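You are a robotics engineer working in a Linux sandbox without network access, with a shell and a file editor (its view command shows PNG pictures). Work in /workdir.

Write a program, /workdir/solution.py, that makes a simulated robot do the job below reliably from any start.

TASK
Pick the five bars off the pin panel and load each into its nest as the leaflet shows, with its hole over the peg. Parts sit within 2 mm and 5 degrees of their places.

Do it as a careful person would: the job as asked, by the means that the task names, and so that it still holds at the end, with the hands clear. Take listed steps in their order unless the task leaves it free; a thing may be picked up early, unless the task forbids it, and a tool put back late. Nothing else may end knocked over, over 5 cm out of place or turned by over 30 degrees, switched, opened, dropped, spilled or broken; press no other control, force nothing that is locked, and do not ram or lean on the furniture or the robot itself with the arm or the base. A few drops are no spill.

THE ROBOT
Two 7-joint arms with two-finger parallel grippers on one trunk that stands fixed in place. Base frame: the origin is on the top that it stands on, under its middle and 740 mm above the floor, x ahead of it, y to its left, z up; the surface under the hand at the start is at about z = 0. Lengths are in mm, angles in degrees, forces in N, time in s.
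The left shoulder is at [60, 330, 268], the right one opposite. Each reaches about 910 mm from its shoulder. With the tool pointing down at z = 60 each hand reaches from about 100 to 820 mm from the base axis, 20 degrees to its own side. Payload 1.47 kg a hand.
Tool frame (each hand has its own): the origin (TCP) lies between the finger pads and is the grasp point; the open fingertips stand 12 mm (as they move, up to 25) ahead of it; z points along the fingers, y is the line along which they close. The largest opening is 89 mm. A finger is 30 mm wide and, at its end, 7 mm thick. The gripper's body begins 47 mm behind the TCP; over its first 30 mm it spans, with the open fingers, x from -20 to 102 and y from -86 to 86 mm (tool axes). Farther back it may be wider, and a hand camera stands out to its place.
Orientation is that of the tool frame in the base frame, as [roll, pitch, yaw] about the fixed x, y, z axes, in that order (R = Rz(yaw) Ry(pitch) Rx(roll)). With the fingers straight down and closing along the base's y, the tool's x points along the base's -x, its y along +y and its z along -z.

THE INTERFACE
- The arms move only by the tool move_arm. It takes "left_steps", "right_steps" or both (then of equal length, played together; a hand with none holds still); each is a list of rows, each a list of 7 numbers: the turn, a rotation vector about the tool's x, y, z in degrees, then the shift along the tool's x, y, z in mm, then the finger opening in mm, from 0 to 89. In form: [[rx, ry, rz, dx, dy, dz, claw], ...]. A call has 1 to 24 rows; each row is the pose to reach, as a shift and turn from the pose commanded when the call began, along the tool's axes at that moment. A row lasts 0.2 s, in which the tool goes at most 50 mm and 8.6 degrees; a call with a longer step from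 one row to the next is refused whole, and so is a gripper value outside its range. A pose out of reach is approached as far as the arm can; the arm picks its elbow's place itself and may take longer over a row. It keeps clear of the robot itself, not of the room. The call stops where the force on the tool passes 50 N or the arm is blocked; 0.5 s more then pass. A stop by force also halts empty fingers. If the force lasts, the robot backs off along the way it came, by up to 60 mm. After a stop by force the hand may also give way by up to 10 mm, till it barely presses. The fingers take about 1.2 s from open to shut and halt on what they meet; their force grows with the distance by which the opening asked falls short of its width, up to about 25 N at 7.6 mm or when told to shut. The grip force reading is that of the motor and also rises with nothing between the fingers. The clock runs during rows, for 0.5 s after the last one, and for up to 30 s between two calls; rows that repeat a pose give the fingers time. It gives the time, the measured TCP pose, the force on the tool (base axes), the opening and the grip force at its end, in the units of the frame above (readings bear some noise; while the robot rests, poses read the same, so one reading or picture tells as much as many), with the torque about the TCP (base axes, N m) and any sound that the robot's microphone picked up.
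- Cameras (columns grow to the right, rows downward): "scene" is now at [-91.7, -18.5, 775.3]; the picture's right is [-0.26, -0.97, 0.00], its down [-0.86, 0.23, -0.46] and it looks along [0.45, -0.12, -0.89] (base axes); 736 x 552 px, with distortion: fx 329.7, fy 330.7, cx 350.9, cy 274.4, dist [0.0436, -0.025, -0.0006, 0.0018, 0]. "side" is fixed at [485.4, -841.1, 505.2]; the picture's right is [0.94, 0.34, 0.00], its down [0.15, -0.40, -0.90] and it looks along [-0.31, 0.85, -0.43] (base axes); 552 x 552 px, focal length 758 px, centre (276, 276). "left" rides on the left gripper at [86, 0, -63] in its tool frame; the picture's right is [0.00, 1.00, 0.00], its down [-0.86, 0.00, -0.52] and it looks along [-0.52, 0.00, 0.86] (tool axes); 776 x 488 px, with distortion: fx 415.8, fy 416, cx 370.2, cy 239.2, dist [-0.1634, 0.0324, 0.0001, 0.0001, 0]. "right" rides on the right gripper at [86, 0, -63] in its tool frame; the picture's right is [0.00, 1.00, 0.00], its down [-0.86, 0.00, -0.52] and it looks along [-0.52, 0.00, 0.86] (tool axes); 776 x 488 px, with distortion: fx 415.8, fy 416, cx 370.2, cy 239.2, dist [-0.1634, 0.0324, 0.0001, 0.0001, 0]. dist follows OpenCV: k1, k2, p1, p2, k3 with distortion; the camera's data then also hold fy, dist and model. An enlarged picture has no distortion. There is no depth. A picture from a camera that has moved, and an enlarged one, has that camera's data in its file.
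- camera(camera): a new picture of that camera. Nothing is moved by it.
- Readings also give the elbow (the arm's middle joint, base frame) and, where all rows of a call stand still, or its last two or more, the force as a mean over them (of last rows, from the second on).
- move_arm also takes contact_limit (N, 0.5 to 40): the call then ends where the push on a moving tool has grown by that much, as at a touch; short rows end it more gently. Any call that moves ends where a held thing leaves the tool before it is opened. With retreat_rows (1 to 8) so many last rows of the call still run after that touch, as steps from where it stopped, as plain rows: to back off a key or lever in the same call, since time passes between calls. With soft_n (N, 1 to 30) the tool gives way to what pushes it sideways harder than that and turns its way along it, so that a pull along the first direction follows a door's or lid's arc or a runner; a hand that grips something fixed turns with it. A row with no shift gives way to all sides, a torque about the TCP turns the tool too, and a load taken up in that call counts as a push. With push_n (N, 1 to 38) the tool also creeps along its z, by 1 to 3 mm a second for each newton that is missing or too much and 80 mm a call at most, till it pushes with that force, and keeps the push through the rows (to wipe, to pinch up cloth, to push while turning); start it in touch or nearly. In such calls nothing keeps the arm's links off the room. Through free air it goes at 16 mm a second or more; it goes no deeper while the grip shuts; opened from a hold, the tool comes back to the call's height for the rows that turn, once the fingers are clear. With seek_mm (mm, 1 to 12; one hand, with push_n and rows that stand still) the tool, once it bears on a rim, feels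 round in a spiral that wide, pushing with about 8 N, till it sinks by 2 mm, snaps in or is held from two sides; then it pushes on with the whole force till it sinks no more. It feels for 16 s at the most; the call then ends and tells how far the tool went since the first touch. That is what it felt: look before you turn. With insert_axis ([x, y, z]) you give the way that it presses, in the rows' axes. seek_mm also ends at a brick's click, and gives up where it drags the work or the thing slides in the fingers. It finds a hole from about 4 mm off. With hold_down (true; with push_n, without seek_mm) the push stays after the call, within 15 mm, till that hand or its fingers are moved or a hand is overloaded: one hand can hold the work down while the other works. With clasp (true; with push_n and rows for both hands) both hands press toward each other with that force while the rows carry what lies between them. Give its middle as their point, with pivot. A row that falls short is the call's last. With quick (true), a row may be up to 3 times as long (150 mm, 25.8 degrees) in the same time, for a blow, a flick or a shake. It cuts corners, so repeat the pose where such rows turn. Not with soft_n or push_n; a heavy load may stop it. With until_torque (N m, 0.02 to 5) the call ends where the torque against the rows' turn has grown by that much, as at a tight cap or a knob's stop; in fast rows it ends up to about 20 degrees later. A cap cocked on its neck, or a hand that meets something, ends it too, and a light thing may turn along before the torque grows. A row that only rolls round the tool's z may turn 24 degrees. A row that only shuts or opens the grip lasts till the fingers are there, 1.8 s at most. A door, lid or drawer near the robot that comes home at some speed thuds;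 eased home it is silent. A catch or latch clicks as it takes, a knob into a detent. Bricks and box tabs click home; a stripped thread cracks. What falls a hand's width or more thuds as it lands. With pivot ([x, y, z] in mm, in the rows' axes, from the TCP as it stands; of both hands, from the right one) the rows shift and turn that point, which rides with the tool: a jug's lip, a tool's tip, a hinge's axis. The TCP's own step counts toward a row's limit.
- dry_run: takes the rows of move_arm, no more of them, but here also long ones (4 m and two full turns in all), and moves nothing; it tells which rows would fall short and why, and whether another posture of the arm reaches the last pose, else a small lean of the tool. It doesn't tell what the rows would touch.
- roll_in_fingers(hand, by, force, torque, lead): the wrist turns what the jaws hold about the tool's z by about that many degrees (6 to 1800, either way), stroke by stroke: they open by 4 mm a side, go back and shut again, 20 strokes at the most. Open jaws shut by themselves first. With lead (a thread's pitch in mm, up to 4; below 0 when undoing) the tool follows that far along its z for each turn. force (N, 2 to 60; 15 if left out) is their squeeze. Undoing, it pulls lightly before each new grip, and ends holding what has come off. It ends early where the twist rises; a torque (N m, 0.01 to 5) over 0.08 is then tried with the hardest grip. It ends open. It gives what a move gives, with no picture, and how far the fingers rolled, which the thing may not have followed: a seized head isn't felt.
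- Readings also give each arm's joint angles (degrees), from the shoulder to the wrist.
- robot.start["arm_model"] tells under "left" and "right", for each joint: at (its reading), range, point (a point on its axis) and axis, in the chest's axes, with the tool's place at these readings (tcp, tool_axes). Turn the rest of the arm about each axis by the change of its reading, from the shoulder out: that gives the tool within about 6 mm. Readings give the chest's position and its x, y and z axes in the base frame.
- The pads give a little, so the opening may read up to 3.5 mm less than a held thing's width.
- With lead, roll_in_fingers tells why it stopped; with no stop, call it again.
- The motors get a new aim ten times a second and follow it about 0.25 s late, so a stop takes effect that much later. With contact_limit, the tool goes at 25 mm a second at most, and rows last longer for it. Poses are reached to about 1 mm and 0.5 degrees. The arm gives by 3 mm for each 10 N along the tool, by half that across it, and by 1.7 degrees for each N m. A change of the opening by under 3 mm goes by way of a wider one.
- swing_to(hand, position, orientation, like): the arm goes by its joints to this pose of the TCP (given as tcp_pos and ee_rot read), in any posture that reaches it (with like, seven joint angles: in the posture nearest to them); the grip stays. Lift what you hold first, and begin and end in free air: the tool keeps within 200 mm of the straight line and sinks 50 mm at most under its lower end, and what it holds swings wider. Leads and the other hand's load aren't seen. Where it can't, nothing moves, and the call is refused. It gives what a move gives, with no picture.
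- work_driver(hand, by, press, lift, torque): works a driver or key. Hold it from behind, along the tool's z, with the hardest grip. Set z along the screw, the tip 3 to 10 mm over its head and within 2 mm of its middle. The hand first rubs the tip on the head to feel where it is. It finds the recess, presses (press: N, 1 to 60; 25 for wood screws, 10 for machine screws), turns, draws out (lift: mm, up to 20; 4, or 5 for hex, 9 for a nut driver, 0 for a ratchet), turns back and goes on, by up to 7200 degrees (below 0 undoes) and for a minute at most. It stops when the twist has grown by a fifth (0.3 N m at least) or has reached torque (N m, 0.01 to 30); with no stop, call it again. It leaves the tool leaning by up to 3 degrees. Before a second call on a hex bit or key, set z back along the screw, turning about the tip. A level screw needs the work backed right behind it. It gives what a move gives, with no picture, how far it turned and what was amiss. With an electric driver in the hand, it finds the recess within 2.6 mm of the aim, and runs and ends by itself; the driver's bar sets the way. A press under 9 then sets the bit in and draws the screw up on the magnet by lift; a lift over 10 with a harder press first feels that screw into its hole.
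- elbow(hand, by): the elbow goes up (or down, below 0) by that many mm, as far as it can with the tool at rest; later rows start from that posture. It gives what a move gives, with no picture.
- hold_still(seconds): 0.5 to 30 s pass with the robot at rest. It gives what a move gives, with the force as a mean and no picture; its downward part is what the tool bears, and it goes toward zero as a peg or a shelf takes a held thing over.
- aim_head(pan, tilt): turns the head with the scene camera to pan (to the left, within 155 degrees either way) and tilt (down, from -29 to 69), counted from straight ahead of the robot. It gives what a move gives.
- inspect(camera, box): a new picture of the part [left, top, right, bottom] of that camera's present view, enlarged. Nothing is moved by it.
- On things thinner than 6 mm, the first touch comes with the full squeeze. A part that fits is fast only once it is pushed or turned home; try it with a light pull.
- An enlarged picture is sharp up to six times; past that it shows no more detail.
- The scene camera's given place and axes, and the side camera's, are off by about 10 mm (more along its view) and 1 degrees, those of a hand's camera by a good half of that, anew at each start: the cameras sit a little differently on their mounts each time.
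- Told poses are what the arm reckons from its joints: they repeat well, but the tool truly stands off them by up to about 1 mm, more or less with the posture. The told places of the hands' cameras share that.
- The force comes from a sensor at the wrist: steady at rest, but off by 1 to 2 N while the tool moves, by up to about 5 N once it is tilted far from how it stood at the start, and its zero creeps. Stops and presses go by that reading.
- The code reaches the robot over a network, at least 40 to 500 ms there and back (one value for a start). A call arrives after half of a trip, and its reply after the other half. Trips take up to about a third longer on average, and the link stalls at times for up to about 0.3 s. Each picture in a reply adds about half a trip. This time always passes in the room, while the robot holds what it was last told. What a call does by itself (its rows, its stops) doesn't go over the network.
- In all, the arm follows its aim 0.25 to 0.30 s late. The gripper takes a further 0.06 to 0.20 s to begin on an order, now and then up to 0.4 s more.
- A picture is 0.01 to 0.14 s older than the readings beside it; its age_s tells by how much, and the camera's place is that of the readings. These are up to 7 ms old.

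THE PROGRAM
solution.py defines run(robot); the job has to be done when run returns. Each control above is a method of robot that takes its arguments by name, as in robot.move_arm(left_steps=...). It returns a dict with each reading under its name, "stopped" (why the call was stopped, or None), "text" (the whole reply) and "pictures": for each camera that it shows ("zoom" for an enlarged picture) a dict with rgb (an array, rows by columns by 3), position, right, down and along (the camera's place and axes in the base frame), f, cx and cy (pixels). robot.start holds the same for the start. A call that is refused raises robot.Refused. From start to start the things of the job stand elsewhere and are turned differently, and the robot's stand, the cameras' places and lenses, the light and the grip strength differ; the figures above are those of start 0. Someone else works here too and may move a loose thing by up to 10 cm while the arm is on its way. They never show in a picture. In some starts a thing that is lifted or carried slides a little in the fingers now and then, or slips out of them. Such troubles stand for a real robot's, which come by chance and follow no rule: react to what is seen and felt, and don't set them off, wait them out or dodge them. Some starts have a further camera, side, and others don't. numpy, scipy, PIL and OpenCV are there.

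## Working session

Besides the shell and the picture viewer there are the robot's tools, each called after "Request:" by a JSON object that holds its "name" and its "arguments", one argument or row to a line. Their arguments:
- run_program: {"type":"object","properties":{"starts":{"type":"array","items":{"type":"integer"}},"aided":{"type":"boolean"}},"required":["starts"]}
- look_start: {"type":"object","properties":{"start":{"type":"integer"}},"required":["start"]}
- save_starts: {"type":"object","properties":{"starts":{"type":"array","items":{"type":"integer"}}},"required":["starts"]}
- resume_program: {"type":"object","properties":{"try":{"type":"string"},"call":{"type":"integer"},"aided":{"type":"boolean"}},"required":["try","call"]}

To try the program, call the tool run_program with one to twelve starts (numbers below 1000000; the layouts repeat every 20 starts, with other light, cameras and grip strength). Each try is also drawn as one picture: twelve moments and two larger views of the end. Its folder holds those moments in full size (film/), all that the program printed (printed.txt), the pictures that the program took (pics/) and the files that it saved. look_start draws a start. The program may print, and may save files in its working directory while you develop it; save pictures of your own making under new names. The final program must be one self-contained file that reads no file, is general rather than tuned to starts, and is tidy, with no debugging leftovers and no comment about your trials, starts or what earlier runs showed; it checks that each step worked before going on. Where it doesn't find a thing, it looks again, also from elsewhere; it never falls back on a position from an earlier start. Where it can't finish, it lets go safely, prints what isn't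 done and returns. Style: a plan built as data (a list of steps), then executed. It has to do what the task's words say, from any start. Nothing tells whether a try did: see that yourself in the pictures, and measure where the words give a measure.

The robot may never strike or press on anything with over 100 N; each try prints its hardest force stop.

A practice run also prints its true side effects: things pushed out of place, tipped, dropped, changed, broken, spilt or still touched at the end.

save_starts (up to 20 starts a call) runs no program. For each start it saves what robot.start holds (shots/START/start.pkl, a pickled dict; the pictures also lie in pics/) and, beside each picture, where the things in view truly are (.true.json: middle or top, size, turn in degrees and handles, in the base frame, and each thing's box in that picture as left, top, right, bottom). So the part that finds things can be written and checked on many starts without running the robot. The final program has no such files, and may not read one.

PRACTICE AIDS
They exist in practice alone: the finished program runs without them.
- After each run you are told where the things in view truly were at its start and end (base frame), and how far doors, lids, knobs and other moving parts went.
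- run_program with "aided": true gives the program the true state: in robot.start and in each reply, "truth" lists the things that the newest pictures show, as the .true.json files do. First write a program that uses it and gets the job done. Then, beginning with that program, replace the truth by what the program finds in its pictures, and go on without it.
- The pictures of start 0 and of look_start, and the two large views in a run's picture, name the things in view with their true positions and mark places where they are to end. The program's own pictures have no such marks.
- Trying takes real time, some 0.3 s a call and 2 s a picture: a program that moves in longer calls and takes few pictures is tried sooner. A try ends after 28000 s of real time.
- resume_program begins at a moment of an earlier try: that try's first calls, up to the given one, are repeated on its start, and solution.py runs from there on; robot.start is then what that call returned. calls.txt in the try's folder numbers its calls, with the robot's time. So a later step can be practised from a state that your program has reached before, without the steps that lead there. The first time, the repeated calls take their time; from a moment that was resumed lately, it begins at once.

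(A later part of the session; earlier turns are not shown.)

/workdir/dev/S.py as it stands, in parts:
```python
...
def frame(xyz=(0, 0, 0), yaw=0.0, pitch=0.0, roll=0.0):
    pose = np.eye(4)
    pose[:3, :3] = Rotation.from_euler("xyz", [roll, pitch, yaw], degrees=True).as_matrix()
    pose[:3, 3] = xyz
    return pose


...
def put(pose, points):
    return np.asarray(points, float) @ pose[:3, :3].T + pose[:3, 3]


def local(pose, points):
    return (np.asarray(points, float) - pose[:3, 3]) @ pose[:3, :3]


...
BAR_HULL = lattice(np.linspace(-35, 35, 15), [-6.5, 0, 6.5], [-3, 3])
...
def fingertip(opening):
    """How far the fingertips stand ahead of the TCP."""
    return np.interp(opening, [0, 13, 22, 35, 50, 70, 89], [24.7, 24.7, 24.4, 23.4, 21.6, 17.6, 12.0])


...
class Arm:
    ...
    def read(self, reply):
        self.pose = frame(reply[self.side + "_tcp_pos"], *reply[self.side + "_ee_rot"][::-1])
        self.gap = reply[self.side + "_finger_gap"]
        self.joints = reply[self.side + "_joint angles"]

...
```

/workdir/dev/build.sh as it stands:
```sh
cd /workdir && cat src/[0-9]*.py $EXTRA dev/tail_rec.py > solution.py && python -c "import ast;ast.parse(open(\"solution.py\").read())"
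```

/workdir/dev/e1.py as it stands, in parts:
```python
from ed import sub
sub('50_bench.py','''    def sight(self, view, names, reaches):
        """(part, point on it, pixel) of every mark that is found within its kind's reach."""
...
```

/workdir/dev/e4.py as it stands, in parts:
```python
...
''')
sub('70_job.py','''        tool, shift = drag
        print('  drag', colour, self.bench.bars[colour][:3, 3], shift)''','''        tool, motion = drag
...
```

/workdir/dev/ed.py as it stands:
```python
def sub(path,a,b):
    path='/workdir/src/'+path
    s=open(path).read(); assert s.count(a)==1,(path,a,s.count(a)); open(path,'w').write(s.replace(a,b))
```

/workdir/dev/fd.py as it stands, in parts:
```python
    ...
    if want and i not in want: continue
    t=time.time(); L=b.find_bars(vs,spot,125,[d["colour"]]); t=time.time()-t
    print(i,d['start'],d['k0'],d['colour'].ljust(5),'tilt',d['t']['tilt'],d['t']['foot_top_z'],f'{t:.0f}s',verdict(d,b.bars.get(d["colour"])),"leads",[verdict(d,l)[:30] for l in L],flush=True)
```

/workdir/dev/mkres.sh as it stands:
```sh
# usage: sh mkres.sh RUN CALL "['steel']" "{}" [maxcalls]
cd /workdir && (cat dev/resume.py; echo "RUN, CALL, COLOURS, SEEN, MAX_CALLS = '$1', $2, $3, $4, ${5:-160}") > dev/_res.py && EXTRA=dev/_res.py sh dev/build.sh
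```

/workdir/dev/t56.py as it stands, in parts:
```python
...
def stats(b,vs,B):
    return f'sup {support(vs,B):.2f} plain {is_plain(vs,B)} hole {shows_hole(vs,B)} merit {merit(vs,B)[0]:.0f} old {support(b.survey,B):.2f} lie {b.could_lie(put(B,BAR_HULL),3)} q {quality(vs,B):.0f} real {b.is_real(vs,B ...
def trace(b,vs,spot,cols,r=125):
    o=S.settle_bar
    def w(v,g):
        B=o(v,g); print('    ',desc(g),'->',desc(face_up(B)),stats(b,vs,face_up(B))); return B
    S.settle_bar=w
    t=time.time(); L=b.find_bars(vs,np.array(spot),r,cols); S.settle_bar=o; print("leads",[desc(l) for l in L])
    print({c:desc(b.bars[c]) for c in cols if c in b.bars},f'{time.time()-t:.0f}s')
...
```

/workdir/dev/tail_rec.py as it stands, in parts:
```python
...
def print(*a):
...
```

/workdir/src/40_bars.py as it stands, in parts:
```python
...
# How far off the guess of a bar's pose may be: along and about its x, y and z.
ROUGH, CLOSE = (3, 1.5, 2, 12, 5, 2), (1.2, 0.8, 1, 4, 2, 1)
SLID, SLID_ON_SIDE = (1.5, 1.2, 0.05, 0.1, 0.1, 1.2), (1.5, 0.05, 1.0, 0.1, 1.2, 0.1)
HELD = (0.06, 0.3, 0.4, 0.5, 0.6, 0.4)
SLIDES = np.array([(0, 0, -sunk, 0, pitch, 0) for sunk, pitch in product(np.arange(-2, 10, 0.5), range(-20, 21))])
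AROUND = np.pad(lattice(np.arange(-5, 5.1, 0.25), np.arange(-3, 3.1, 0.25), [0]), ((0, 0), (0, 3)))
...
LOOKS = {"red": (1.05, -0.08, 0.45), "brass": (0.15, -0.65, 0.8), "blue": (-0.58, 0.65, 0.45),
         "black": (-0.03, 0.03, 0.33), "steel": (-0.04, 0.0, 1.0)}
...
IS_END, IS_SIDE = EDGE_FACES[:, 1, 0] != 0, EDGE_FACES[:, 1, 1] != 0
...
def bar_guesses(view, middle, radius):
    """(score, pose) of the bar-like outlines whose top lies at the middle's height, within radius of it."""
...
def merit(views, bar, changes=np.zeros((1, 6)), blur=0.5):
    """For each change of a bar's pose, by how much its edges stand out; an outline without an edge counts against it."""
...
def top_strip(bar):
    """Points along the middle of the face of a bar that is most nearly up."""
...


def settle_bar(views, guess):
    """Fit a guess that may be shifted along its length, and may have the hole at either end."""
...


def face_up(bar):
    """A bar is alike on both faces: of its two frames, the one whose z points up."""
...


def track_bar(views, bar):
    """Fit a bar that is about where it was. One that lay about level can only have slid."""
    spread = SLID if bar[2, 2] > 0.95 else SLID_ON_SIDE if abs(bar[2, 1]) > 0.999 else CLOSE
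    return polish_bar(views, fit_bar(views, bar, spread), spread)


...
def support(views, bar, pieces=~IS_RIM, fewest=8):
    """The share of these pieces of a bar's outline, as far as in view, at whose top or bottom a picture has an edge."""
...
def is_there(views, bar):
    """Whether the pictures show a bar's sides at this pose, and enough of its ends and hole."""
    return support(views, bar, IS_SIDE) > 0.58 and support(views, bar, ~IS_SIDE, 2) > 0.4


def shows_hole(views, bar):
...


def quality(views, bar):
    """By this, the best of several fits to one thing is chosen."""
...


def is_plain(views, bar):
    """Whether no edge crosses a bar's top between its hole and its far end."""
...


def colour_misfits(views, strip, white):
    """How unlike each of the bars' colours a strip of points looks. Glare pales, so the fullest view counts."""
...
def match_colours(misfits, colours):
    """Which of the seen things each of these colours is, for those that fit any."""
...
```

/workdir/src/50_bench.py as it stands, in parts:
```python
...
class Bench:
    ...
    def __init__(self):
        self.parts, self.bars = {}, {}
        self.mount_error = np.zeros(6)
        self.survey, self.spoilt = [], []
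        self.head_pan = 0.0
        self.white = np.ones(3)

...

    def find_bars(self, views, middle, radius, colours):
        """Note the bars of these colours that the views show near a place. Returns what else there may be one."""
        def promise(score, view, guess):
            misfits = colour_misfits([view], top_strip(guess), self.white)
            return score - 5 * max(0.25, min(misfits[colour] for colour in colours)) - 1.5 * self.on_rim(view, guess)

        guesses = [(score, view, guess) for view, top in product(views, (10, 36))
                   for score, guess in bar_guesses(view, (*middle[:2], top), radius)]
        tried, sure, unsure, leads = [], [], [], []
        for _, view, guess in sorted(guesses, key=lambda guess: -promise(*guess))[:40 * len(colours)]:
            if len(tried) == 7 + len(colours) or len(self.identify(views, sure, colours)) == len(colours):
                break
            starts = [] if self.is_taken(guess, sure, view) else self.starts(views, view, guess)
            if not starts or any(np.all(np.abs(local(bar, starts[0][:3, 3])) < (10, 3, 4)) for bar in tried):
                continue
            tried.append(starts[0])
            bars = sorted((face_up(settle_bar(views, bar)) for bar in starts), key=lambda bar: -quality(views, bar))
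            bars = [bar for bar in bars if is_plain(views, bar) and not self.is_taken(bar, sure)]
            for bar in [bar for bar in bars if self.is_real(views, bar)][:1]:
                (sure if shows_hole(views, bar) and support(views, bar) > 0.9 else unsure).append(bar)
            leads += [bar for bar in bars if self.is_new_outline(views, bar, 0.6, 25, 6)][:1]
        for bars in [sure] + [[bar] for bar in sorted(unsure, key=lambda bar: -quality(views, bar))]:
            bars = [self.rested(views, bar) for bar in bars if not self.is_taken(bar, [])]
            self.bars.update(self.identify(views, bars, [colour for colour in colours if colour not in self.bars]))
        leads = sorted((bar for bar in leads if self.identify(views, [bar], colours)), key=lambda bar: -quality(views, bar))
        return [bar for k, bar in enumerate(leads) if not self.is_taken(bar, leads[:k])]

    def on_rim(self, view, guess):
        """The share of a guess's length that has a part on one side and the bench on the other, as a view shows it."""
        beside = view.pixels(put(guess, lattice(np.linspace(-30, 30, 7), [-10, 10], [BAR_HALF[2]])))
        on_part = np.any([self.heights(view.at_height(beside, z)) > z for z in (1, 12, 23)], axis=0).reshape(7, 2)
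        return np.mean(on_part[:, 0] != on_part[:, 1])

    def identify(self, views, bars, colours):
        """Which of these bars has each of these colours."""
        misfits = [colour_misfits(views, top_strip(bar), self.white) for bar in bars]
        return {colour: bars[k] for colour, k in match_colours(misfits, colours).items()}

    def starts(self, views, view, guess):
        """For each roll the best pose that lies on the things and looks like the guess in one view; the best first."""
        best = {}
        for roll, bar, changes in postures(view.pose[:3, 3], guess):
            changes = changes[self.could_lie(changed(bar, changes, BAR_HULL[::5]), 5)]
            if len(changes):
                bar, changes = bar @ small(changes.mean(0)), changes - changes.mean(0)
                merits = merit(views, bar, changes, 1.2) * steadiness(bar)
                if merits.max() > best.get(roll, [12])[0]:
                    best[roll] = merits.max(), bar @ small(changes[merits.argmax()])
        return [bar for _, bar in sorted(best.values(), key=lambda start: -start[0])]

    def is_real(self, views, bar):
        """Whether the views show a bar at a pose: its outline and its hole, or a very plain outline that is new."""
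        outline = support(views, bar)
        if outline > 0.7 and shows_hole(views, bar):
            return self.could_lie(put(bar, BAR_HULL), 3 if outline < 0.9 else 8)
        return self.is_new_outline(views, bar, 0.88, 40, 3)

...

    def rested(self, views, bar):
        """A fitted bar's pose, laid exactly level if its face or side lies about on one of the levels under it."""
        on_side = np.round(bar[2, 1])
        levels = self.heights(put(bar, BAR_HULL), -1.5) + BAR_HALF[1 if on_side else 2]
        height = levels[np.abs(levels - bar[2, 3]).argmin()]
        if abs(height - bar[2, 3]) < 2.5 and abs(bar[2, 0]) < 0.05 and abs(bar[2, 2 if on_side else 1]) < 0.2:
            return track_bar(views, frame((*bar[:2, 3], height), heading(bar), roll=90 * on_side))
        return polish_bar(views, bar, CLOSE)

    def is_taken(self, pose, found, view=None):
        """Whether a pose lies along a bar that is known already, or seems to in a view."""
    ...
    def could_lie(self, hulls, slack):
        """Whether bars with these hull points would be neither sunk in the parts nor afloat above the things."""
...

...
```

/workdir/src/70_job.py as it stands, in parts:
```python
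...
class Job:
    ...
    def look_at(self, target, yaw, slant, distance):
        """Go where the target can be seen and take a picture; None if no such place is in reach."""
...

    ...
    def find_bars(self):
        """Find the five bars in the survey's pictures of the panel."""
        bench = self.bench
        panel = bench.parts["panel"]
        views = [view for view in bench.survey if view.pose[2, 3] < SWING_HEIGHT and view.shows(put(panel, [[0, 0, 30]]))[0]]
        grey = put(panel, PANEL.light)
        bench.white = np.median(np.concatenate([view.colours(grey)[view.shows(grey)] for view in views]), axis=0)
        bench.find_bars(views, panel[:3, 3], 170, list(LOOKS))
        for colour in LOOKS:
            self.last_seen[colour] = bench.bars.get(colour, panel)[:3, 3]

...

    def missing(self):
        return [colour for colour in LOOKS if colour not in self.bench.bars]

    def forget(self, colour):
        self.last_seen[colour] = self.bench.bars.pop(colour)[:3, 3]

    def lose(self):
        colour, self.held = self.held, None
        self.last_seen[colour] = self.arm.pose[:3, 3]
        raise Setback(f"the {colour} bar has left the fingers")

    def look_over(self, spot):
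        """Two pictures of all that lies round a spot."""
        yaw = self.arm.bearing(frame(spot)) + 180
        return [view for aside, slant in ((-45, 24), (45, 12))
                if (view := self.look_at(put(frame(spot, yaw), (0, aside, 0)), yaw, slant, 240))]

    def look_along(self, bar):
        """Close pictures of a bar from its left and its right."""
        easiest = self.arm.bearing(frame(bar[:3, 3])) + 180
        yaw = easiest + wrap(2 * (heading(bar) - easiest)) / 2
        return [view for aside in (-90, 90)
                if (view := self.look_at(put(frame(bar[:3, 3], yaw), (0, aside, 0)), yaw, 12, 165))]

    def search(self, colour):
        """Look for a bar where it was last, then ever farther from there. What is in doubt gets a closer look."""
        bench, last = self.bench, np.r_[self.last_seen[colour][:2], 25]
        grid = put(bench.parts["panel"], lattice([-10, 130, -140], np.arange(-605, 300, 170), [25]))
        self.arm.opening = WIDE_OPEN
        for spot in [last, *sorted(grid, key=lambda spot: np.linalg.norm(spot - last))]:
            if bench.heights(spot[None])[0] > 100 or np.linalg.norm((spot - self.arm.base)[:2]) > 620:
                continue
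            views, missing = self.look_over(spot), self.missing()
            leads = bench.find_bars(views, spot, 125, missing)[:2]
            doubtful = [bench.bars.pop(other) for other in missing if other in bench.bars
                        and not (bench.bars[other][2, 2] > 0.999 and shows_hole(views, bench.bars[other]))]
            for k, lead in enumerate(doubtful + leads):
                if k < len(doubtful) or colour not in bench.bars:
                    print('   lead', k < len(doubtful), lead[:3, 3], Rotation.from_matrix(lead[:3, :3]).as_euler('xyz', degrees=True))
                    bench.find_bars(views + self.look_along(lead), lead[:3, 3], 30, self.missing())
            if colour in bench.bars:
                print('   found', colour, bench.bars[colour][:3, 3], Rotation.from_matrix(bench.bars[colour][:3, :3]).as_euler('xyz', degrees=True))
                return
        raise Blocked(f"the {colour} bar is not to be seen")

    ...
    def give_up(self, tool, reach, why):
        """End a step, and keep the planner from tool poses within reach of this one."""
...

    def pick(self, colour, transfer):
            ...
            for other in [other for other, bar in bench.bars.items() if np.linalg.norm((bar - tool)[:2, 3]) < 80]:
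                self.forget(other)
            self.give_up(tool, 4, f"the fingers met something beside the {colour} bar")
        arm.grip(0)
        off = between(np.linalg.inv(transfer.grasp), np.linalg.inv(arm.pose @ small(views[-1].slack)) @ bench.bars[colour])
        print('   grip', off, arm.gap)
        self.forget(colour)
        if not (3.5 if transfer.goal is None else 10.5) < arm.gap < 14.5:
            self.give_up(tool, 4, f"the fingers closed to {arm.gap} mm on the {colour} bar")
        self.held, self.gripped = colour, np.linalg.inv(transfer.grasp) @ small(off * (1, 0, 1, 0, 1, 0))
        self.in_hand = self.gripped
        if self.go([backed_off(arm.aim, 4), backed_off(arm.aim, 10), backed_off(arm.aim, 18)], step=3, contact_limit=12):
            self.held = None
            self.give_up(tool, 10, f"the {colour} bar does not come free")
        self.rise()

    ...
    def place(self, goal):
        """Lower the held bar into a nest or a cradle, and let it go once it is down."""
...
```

View /workdir/pics/a.png

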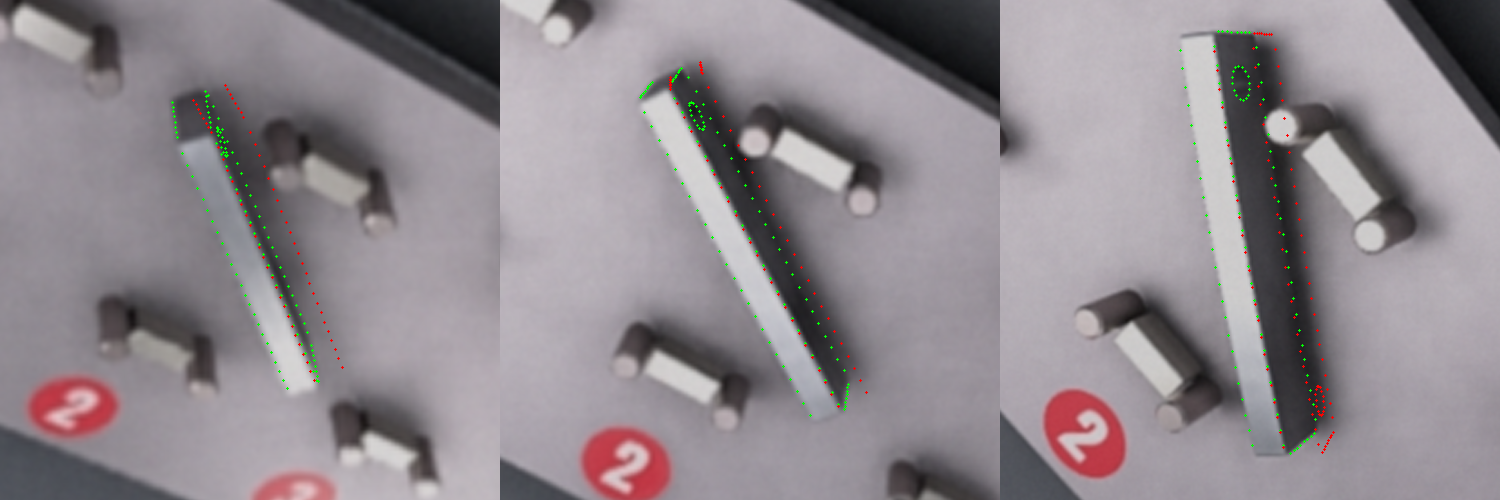

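```bash
cd /workdir/dev; python - <<'E'
from ed import sub
s=open('/workdir/src/50_bench.py').read()
a=s.index('    def find_bars(self'); b=s.index('    def on_rim(')
s=s[:a]+'''    def missing(self):
        return [colour for colour in LOOKS if colour not in self.bars]

    def find_bars(self, views, middle, radius):
        """Note the missing bars that plainly show near a place. Returns the doubtful finds, the best first."""
        def promise(score, view, guess):
            misfits = colour_misfits([view], top_strip(guess), self.white)
            return score - 5 * max(0.25, min(misfits[colour] for colour in colours)) - 1.5 * self.on_rim(view, guess)

        colours, tried, sure, doubtful = self.missing(), [], [], []
        guesses = [(score, view, guess) for view, top in product(views, (10, 36)) if colours
                   for score, guess in bar_guesses(view, (*middle[:2], top), radius)]
        for _, view, guess in sorted(guesses, key=lambda guess: -promise(*guess))[:40 * len(colours)]:
            if len(tried) == 7 + len(colours) or len(self.identify(views, sure)) == len(colours):
                break
            starts = [] if self.is_taken(guess, sure, view) else self.starts(views, view, guess)
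            if not starts or any(np.all(np.abs(local(bar, starts[0][:3, 3])) < (10, 3, 4)) for bar in tried):
                continue
            tried.append(starts[0])
            bars = sorted((face_up(settle_bar(views, bar)) for bar in starts), key=lambda bar: -quality(views, bar))
            bars = [bar for bar in bars if self.may_be_bar(views, bar) and not self.is_taken(bar, sure)]
            sure += [bar for bar in bars if shows_hole(views, bar) and support(views, bar) > 0.9][:1]
            doubtful += bars
        self.note(views, sure)
        doubtful = sorted((bar for bar in doubtful if self.identify(views, [bar])), key=lambda bar: -quality(views, bar))
        return [bar for k, bar in enumerate(doubtful) if not self.is_taken(bar, doubtful[:k])]

'''+s[b:]
a=s.index('    def identify(self'); b=s.index('    def starts(')
s=s[:a]+'''    def identify(self, views, bars):
        """Which of these bars has each of the missing colours."""
        misfits = [colour_misfits(views, top_strip(bar), self.white) for bar in bars]
        return {colour: bars[k] for colour, k in match_colours(misfits, self.missing()).items()}

    def note(self, views, bars):
        self.bars.update(self.identify(views, [self.rested(views, bar) for bar in bars]))

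'''+s[b:]
a=s.index('    def is_real(self'); b=s.index('    def rested(')
s=s[:a]+'''    def may_be_bar(self, views, bar):
        """Whether the views show a bar's outline and hole at a pose, or an outline that is new and was not tried."""
        outline = support(views, bar)
        if outline < 0.6 or not is_plain(views, bar):
            return False
        if outline > 0.7 and shows_hole(views, bar):
            return self.could_lie(put(bar, BAR_HULL), 3 if outline < 0.9 else 8)
        return (merit(views, bar)[0] > 25 and support(self.survey, bar) < 0.45 and self.could_lie(put(bar, BAR_HULL), 4)
                and sum(np.linalg.norm((bar - miss)[:3, 3]) < 15 for miss in self.misses) < 2)

'''+s[b:]
open('/workdir/src/50_bench.py','w').write(s)
sub('50_bench.py','self.survey, self.spoilt = [], []','self.survey, self.spoilt, self.misses = [], [], []')
sub('40_bars.py','''    """Fit a bar that is about where it was. One that lay about level can only have slid."""
    spread = SLID if bar[2, 2] > 0.95 else SLID_ON_SIDE if abs(bar[2, 1]) > 0.999 else CLOSE
''','''    """Fit a bar that is about where it was: it may have slid and turned, but hardly risen or tipped."""
    upright = np.abs(bar[2, :3])
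    spread = np.r_[0.05 + (1.45, 1.15, 1.15) * (1 - upright), 0.1 + 1.1 * upright]
''')
sub('40_bars.py','''ROUGH, CLOSE = (3, 1.5, 2, 12, 5, 2), (1.2, 0.8, 1, 4, 2, 1)
SLID, SLID_ON_SIDE = (1.5, 1.2, 0.05, 0.1, 0.1, 1.2), (1.5, 0.05, 1.0, 0.1, 1.2, 0.1)
HELD = (0.06, 0.3, 0.4, 0.5, 0.6, 0.4)
''','''ROUGH, CLOSE, HELD = (3, 1.5, 2, 12, 5, 2), (1.2, 0.8, 1, 4, 2, 1), (0.06, 0.3, 0.4, 0.5, 0.6, 0.4)
''')
sub('70_job.py','''        bench.find_bars(views, panel[:3, 3], 170, list(LOOKS))
''','''        for bar in bench.find_bars(views, panel[:3, 3], 170):
            bench.note(views, [bar])
''')
sub('70_job.py','''    def missing(self):
        return [colour for colour in LOOKS if colour not in self.bench.bars]

''','')
sub('70_job.py','''        return [view for aside in (-90, 90)
                if (view := self.look_at(put(frame(bar[:3, 3], yaw), (0, aside, 0)), yaw, 12, 165))]
''','''        sides = [(self.look_at(put(frame(bar[:3, 3], yaw), (0, side * aside, 0)), yaw, 12, 165) for aside in (90, 45, 0))
                 for side in (-1, 1)]
        return [view for tries in sides for view in islice(filter(None, tries), 1)]
''')
s=open('/workdir/src/70_job.py').read()
a=s.index('            views, missing = self.look_over(spot)'); b=s.index('            if colour in bench.bars:\n                print')
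s=s[:a]+'''            views, missing = self.look_over(spot), bench.missing()
            leads = bench.find_bars(views, spot, 125)[:3]
            tilted = [bench.bars.pop(other) for other in missing if other in bench.bars and bench.bars[other][2, 2] < 0.999]
            for k, lead in enumerate(tilted + leads):
                if k < len(tilted) or colour not in bench.bars:
                    print('   lead', k < len(tilted), lead[:3, 3], Rotation.from_matrix(lead[:3, :3]).as_euler('xyz', degrees=True))
                    closer = views + self.look_along(lead)
                    bench.note(closer, [bar for bar in bench.find_bars(closer, lead[:3, 3], 30)[:1] if support(closer, bar) > 0.68])
'''+s[b:]
open('/workdir/src/70_job.py','w').write(s)
sub('70_job.py','''            self.give_up(tool, 4, f"the fingers closed to {arm.gap} mm on the {colour} bar")
''','''            bench.misses.append(planned)
            self.give_up(tool, 4, f"the fingers closed to {arm.gap} mm on the {colour} bar")
''')
E
sed -i 's/L=b.find_bars(vs,spot,125,\[d\["colour"\]\])/L=b.find_bars(vs,spot,125)/; s/verdict(d,l)\[:30\]/verdict(d,l)[:26]+f" s{support(vs,l):.2f} m{merit(vs,l)[0]:.0f}"/' fd.py
sed -i 's/L=b.find_bars(vs,np.array(spot),r,cols)/L=b.find_bars(vs,np.array(spot),r)/; s/real {b.is_real(vs,B)}/may {b.may_be_bar(vs,B)}/; s/print("leads",\[desc(l) for l in L\])/[print("lead",desc(l),stats(b,vs,l)) for l in L]/' t56.py
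(OMP_NUM_THREADS=1 nohup python fd.py > fd_new.txt 2>&1 &); sleep 3; OMP_NUM_THREADS=1 python t58.py | grep -v '^     ';  OMP_NUM_THREADS=1 python t56.py | grep -v '^     '
```

```text
truth [ 121.2 -109.5   30.4] r90 p0 y100 sup 0.76 plain True hole False merit 79 old 0.19 lie True q 60 may True col ('steel', np.float64(0.10478812621596602))
{'red': np.float64(1.1585038129606318), 'brass': np.float64(0.6830391680275729), 'blue': np.float64(0.9371089482083313), 'black': np.float64(0.43137890370884197), 'steel': np.float64(0.08673700908646924)} [1.15 1.2  1.18]
{'red': np.float64(1.1638739307937485), 'brass': np.float64(0.6958118904075288), 'blue': np.float64(0.9743170459873457), 'black': np.float64(0.45999533893473865), 'steel': np.float64(0.19960965180734672)} [1.49 1.54 1.48]
{'red': np.float64(1.1593208850244023), 'brass': np.float64(0.6754593644867805), 'blue': np.float64(0.9917904990277064), 'black': np.float64(0.4635057952365246), 'steel': np.float64(0.20396017607258887)} [1.5  1.55 1.45]
lead [ 121.  -109.5   30.2] r-88 p1 y100 sup 0.80 plain True hole False merit 79 old 0.18 lie True q 62 may True col ('steel', np.float64(0.10136047052167178))
{} 37s
truth sup 0.32 plain True hole False merit 24 old 0.16 lie True q 8 may False col ('black', np.float64(0.06788096895551075)) sup 0.76 plain True hole False merit 41 old 0.17 lie True q 31 may True col ('black', np.float64(0.03488768849116481))
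lead [ 120.3 -110.4   29.7] r83 p-1 y102 sup 0.77 plain True hole False merit 54 old 0.15 lie True q 39 may True col ('steel', np.float64(0.06303603347550482))
{} 25s
truth sup 0.17 plain True hole False merit -5 old 0.08 lie True q -1 may False col ('black', np.float64(0.10474727216228696))
lead [ 121.7 -109.2   28.7] r-81 p0 y-81 sup 0.71 plain True hole False merit 60 old 0.12 lie True q 40 may True col ('steel', np.float64(0.022524615416115532))
lead [176.4 -31.1   6.3] r90 p0 y71 sup 1.00 plain True hole False merit 36 old 0.17 lie True q 36 may True col ('black', np.float64(0.10434702664434757))
{} 18s
```

```bash
cd /workdir/dev; sh mkres.sh 022_start121 456 "['black','steel']" "{}" 260
```

```text
(no output)
```

Request:
{"name": "resume_program", "arguments": {
  "try": "022_start121",
  "call": 452
}}

```text
start 121: the program ran to its end; ended at 1408 s after 146 calls; force stops 0; side effects: none; picture: runs/025_start121/film.png
truly, at the start (base frame, mm): drilled brass bar middle [161.0, -158.0, 34.0], turned 135.0 degrees; drilled black bar middle [102.0, -79.0, 27.0], turned -43.0 degrees; drilled blue bar middle [247.0, -240.0, 34.0], turned -45.0 degrees; drilled steel bar middle [120.0, -113.0, 34.0], turned 135.0 degrees; drilled red bar middle [222.0, -212.0, 27.0], turned 136.0 degrees; leaflet middle [427.0, -114.0, 133.0], turned -49.0 degrees
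truly, at the end (base frame, mm): drilled brass bar middle [328.0, -316.0, 49.0], turned -45.0 degrees; drilled black bar middle [370.0, -359.0, 49.0], turned 135.0 degrees; drilled blue bar middle [412.0, -401.0, 49.0], turned -45.0 degrees; drilled steel bar middle [454.0, -443.0, 49.0], turned -45.0 degrees; drilled red bar middle [222.0, -212.0, 27.0], turned 136.0 degrees; leaflet middle [427.0, -114.0, 133.0], turned -49.0 degrees
the black bar is not where it was; trying again
unloaded ['red']
```

```bash
cd /workdir; cat runs/025_start121/debug.txt; grep -v ' ok  .*leads \[\]' dev/fd_new.txt; wc -l dev/fd_new.txt
```

```text
9    lead False [ 121.49 -109.24   28.51] [-79.81   0.53 -80.33]
27    found black [173.09  36.31   2.99] [ -0.01   0.01 145.16]
27   pick black z 3.0 tip [ 0.  0. -2.] lean 0 22.0 to [ 368.49 -358.81   48.95]
31    refit black [ 0.46  0.27 -0.03 -0.   -0.12 -0.03] 0.56 1.0 0.25
31 the black bar is not where it was; trying again
38    lead True [176.12  36.95  11.23] [ -3.1  -18.18 140.54]
44    found black [173.28  36.35   2.94] [  0.01  -0.07 145.14]
44   pick black z 2.9 tip [ 1.5  0.  -1.2] lean -3 22.0 to [ 368.49 -358.81   48.95]
48    refit black [ 0.65  0.3  -0.02 -0.   -0.03  0.01] 0.58 1.0 0.25
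50    refit black [-0.1  -0.2   0.02 -0.    0.11  0.34] 0.67 0.72 1.5
53    grip [ 0.28  0.08  0.61  0.2   0.01 -0.23] 13.1
60    hand black [-0.03  0.43  1.62 -0.02 -1.52  0.38] 1.0 7
66    hand black [-0.25  0.29  1.36  0.38 -1.26  0.16] 1.0 5
71    down -1.9 [1.88 0.33 9.41 0.1  0.32 0.07]
75    refit black [-0.6  -0.47  0.02  0.01  0.18 -0.06] 0.88 1.0 0.0
75   pick steel z 30.5 tip [0.  1.5 0. ] lean 0 13.0 to None
79    refit steel [ 0.47  0.   -0.34  0.01 -0.1   0.01] 0.75 1.0 inf
84    refit steel [ 0.24 -0.    0.   -0.   -0.05  0.02] 1.0 1.0 inf
87    grip [ 0.73  0.31  0.13  0.01 -0.1   0.19] 6.1
96    aside [146.86  13.62   7.87] [-0.   -0.65 -0.76]
110    found steel [145.48  13.89   3.01] [-0.04  0.04  0.37]
110   pick steel z 3.0 tip [ 1.5  0.  -0.5] lean 6 22.0 to [ 453.43 -443.58   48.95]
115    refit steel [ 0.52 -0.18 -0.03  0.   -0.05 -0.09] 1.0 1.0 0.0
118    refit steel [ 0.1   0.01 -0.07  0.01 -0.06  0.01] 1.0 0.86 1.0
122    grip [ 0.37 -0.13 -0.82 -0.13 -0.16 -0.02] 12.7
132    hand steel [ 0.15  0.17 -1.49 -0.34  1.19  0.2 ] 1.0 4
138    hand steel [ 0.17  0.06 -1.43 -0.37  1.07  0.08] 1.0 4
142    down 0.2 [-1.16  0.83 11.62 -0.16  0.17  0.04]
146    refit steel [0.35 0.52 0.01 0.   0.07 0.01] 1.0 1.0 0.25
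147 unloaded ['red']
5 40 487 red   tilt 90 [0.0, 13.0] 19s MISS leads ['ok  [-0.9 -0.1 -0.6] dyaw  s1.00 m52']
9 41 161 brass tilt 38 [0.0, 48.0] 17s MISS leads ['BAD [ 3.8 -3.8  3.1] dyaw  s0.89 m51', 'BAD [  68.2 -108.7   17.4] s0.78 m27', 'BAD [  84.4 -126.8   14.1] s0.62 m30']
10 41 709 steel tilt 23 [24.0, 44.0] 17s MISS leads ['BAD [ 0.4 -0.7  2.2] dyaw  s0.98 m56']
13 41 799 black tilt 172 [24.0, 39.0] 16s MISS leads ['ok  [ 0.5  0.2 -0.3] dyaw  s0.96 m51']
14 41 869 black tilt 41 [31.0, 44.0] 17s MISS leads ['ok  [1.3 0.6 0.4] dyaw -0  s0.96 m55']
17 43 185 black tilt 32 [25.0, 43.0] 18s MISS leads ['ok  [ 0.6  0.4 -1. ] dyaw  s0.80 m46', 'BAD [ 71.7 -65.6  -1.3] dy s0.77 m43', 'BAD [ 8.6 -4.8 -6.5] dyaw  s0.70 m32']
23 44 100 steel tilt 176 [24.0, 34.0] 4s BAD [-0.3  0.7 -2. ] dyaw -0 z 23.8 30.2 leads []
29 44 825 black tilt 93 [24.0, 46.0] 15s MISS leads ['ok  [-0.1  0.  -0.3] dyaw  s1.00 m54', 'BAD [111.5 -57.6 -27.8] dy s0.85 m31']
34 46 402 black tilt 0 [0.0, 6.0] 16s MISS leads ['BAD [ 48.9 -24.9  36.3] dy s0.78 m44', 'BAD [ 7.   4.6 14.7] dyaw  s0.65 m28']
35 46 517 red   tilt 19 [46.0, 61.0] 4s BAD [-0.3 -0.4  1. ] dyaw 2 z 46.4 63.5 leads []
39 53 39 brass tilt 90 [24.0, 37.0] 16s MISS leads ['ok  [-0.6 -0.6 -0.9] dyaw  s0.91 m54']
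44 dev/fd_new.txt
```

```bash
cd /workdir/dev; python - <<'E'
from ed import sub
sub('50_bench.py','self.survey, self.spoilt, self.misses = [], [], []','self.survey, self.spoilt = [], []')
sub('50_bench.py','''        return (merit(views, bar)[0] > 25 and support(self.survey, bar) < 0.45 and self.could_lie(put(bar, BAR_HULL), 4)
                and sum(np.linalg.norm((bar - miss)[:3, 3]) < 15 for miss in self.misses) < 2)
''','''        failures = sum(np.linalg.norm(put(tool, (0, 0, fingertip(0))) - bar[:3, 3]) < 35 for tool, _ in self.spoilt)
        return (failures < 4 and merit(views, bar)[0] > 25 and support(self.survey, bar) < 0.45
                and self.could_lie(put(bar, BAR_HULL), 4))
''')
sub('50_bench.py','or an outline that is new and was not tried.','or a new outline that has not often misled.')
sub('70_job.py','''            bench.misses.append(planned)
''','')
sub('40_bars.py','''    return support(views, bar, IS_SIDE) > 0.58 and support(views, bar, ~IS_SIDE, 2) > 0.4
''','''    ends = support(views, bar, ~IS_SIDE, 2)
    return ends > 0.4 and support(views, bar, IS_SIDE) + ends / 4 > 0.7
''')
E
OMP_NUM_THREADS=1 timeout 560 python sv.py 021_start105 021_start106 021_start114 021_start115 021_start116 022_start117 021_start118 021_start119 022_start120 022_start121 020_start100 020_start110 015_start101 015_start102 015_start103 015_start104 015_start107 015_start108 015_start109 015_start113
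```

```text
021_start105 23s ['ok', 'ok', 'ok', 'ok', 'ok']
021_start106 31s ['ok', 'ok', 'ok', 'ok', 'ok']
021_start114 32s ['ok', 'ok', 'ok', 'ok', 'ok']
021_start115 36s ['ok', 'ok', 'ok', 'ok', 'ok']
021_start116 45s ['ok', 'ok', 'ok', 'ok', 'ok']
022_start117 37s ['ok', 'ok', 'ok', 'ok', 'ok']
021_start118 22s ['ok', 'ok', 'ok', 'ok', 'ok']
021_start119 32s ['ok', 'ok', 'ok', 'ok', 'ok']
022_start120 30s ['ok', 'ok', 'ok', 'ok', 'ok']
022_start121 21s ['ok', 'ok', 'ok', 'ok', 'ok']
020_start100 30s ['ok', 'ok', 'ok', 'ok', 'ok']
020_start110 28s ['ok', 'ok', 'ok', 'ok', 'ok']
015_start101 19s ['ok', 'ok', 'ok', 'ok', 'ok']
015_start102 19s ['ok', 'ok', 'ok', 'ok', 'ok']
015_start103 18s ['ok', 'ok', 'ok', 'ok', 'ok']
015_start104 skip FileNotFoundError(2, 'No such file or directory')
015_start107 32s ['ok', 'ok', 'ok', 'ok', 'ok']
015_start108 skip FileNotFoundError(2, 'No such file or directory')
015_start109 22s ['ok', 'ok', 'ok', 'ok', 'ok']
015_start113 22s ['ok', 'ok', 'ok', 'ok', 'ok']
```

```bash
cd /workdir; python - <<'E'
import re
p='src/70_job.py'; s=open(p).read()
s=re.sub(r"(?m)^ *print\('  .*\n","",s); open(p,'w').write(s)
E
grep -n "print(" src/*.py; awk 'length>120{print FILENAME":"FNR": "length": "$0}' src/*.py; cat src/[0-9]*.py > /tmp/f.py; python -m pyflakes /tmp/f.py 2>&1 | head; python - <<'E'
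import re,ast,collections
s=open('/tmp/f.py').read()
names=collections.Counter(re.findall(r'[A-Za-z_][A-Za-z_0-9]*',s))
t=ast.parse(s); defs=set()
for n in ast.walk(t):
    if isinstance(n,(ast.FunctionDef,ast.ClassDef)): defs.add(n.name)
    elif isinstance(n,ast.Name) and isinstance(n.ctx,ast.Store): defs.add(n.id)
    elif isinstance(n,ast.Attribute) and isinstance(n.ctx,ast.Store): defs.add(n.attr)
    elif isinstance(n,ast.alias): defs.add(n.asname or n.name)
    elif isinstance(n,ast.arg): defs.add(n.arg)
print([d for d in defs if names[d]<2])
for f in ast.walk(t):
    if isinstance(f,ast.FunctionDef):
        st={n.id for n in ast.walk(f) if isinstance(n,ast.Name) and isinstance(n.ctx,ast.Store)}|{a.arg for a in f.args.args}
        ld={n.id for n in ast.walk(f) if isinstance(n,ast.Name) and isinstance(n.ctx,ast.Load)}
        if st-ld-{'_','self'}: print(f.name,st-ld-{'_','self'})
E
```

```text
src/70_job.py:464:                print(f"{setback}; trying again")
src/80_plan.py:30:            print(f"could not {step.what}: {trouble}")
src/80_plan.py:45:        print(f"NOT DONE: the {colour} bar is not in its nest")
src/80_plan.py:47:        print("all five bars are in their nests" + ("" if checked else ", but they could not be checked at the end"))
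src/30_view.py:130: 124:         light, *dark = [np.clip((blue / white - level) / 0.25 + 0.5, 0, 1).mean() for blue, level in blues if len(blue) > 3]
src/40_bars.py:61: 121:             score = np.maximum(score, np.minimum(*sides) + 0.25 * sum(sides) + 0.3 * np.minimum(*ends) + 0.15 * sum(ends)
src/40_bars.py:185: 121:     """For each change of a bar's pose, by how much its edges stand out; an outline without an edge counts against it."""
src/50_bench.py:132: 121:         doubtful = sorted((bar for bar in doubtful if self.identify(views, [bar])), key=lambda bar: -quality(views, bar))
src/65_grips.py:11: 124:     for facing, lean, along, depth in product((0, 180), range(-18, 19, 3), np.arange(-21, 22, 1.5), (10, 7.5, 5, 4.2, 3.5)):
src/65_grips.py:41: 124:     (5, 10, 20, 32, 45, 60, 80, 100), np.radians(np.arange(0, 360, 45)), (0, 20, -20, 40, -40)) if length < 25 or not turn),
src/65_grips.py:54: 124:         for points, aside, above in ((finger_ends(opening), margin, 0.6), (hand_hull(opening), 2.5 * margin, 2.5 * margin)):
src/65_grips.py:60: 125:         """Which tool poses are clear, unlike any that has failed, and easy for the arm (less so, if the margin is tight)."""
src/65_grips.py:78: 121:         cradles = [cradle for cradle in self.bench.free_cradles(self.colour) if np.linalg.norm(between(bar, cradle)) > 3]
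src/65_grips.py:132: 131:         flats = flats[self.bench.headroom(flats, lattice(np.arange(-50, 51, 10), np.arange(-30, 31, 10), [0]), 5, self.colour) > 0]
src/65_grips.py:135: 129:             grasp = frame(yaw=-heading(bar)) @ frame((*-bar[:2, 3], -BAR_HALF[2] - put(attitude, points)[:, 2].min())) @ attitude
src/70_job.py:202: 132:             if not self.travel(arm.eased(arm.untwisted(pointing_down(put(leaflet, (x, y, SWING_HEIGHT)), heading(leaflet), lean)))):
src/70_job.py:235: 125:         views = [view for view in bench.survey if view.pose[2, 3] < SWING_HEIGHT and view.shows(put(panel, [[0, 0, 30]]))[0]]
src/70_job.py:263: 121:         sides = [(self.look_at(put(frame(bar[:3, 3], yaw), (0, side * aside, 0)), yaw, 12, 165) for aside in (90, 45, 0))
src/70_job.py:277: 124:             tilted = [bench.bars.pop(other) for other in missing if other in bench.bars and bench.bars[other][2, 2] < 0.999]
src/70_job.py:281: 132:                     bench.note(closer, [bar for bar in bench.find_bars(closer, lead[:3, 3], 30)[:1] if support(closer, bar) > 0.68])
src/70_job.py:336: 141:             if np.abs(between(planned, bench.bars[colour])).max() > 20 or not self.planner(colour).is_clear(tool[None], arm.opening, 0.3)[0]:
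src/70_job.py:344: 123:         off = between(np.linalg.inv(transfer.grasp), np.linalg.inv(arm.pose @ small(views[-1].slack)) @ bench.bars[colour])
src/70_job.py:350: 121:         if self.go([backed_off(arm.aim, 4), backed_off(arm.aim, 10), backed_off(arm.aim, 18)], step=3, contact_limit=12):
src/70_job.py:404: 133:         tool = next((tool for tool in islice(self.planner(colour).bare_spots(self.in_hand), 0, 60, 7) if self.hover(tool, 40)), None)
src/70_job.py:472: 128:         views = [view for y in (-40, 40) if (view := self.look_at(put(fixture, (0, y, NEST_FLOOR)), heading(fixture), 14, 200))]
src/70_job.py:487: 130:         return sorted((colour for colour in LOOKS if not self.is_seated(colour)), key=lambda colour: -heights.get(colour, np.inf))
python3.13: No module named pyflakes
['IS_END']
```

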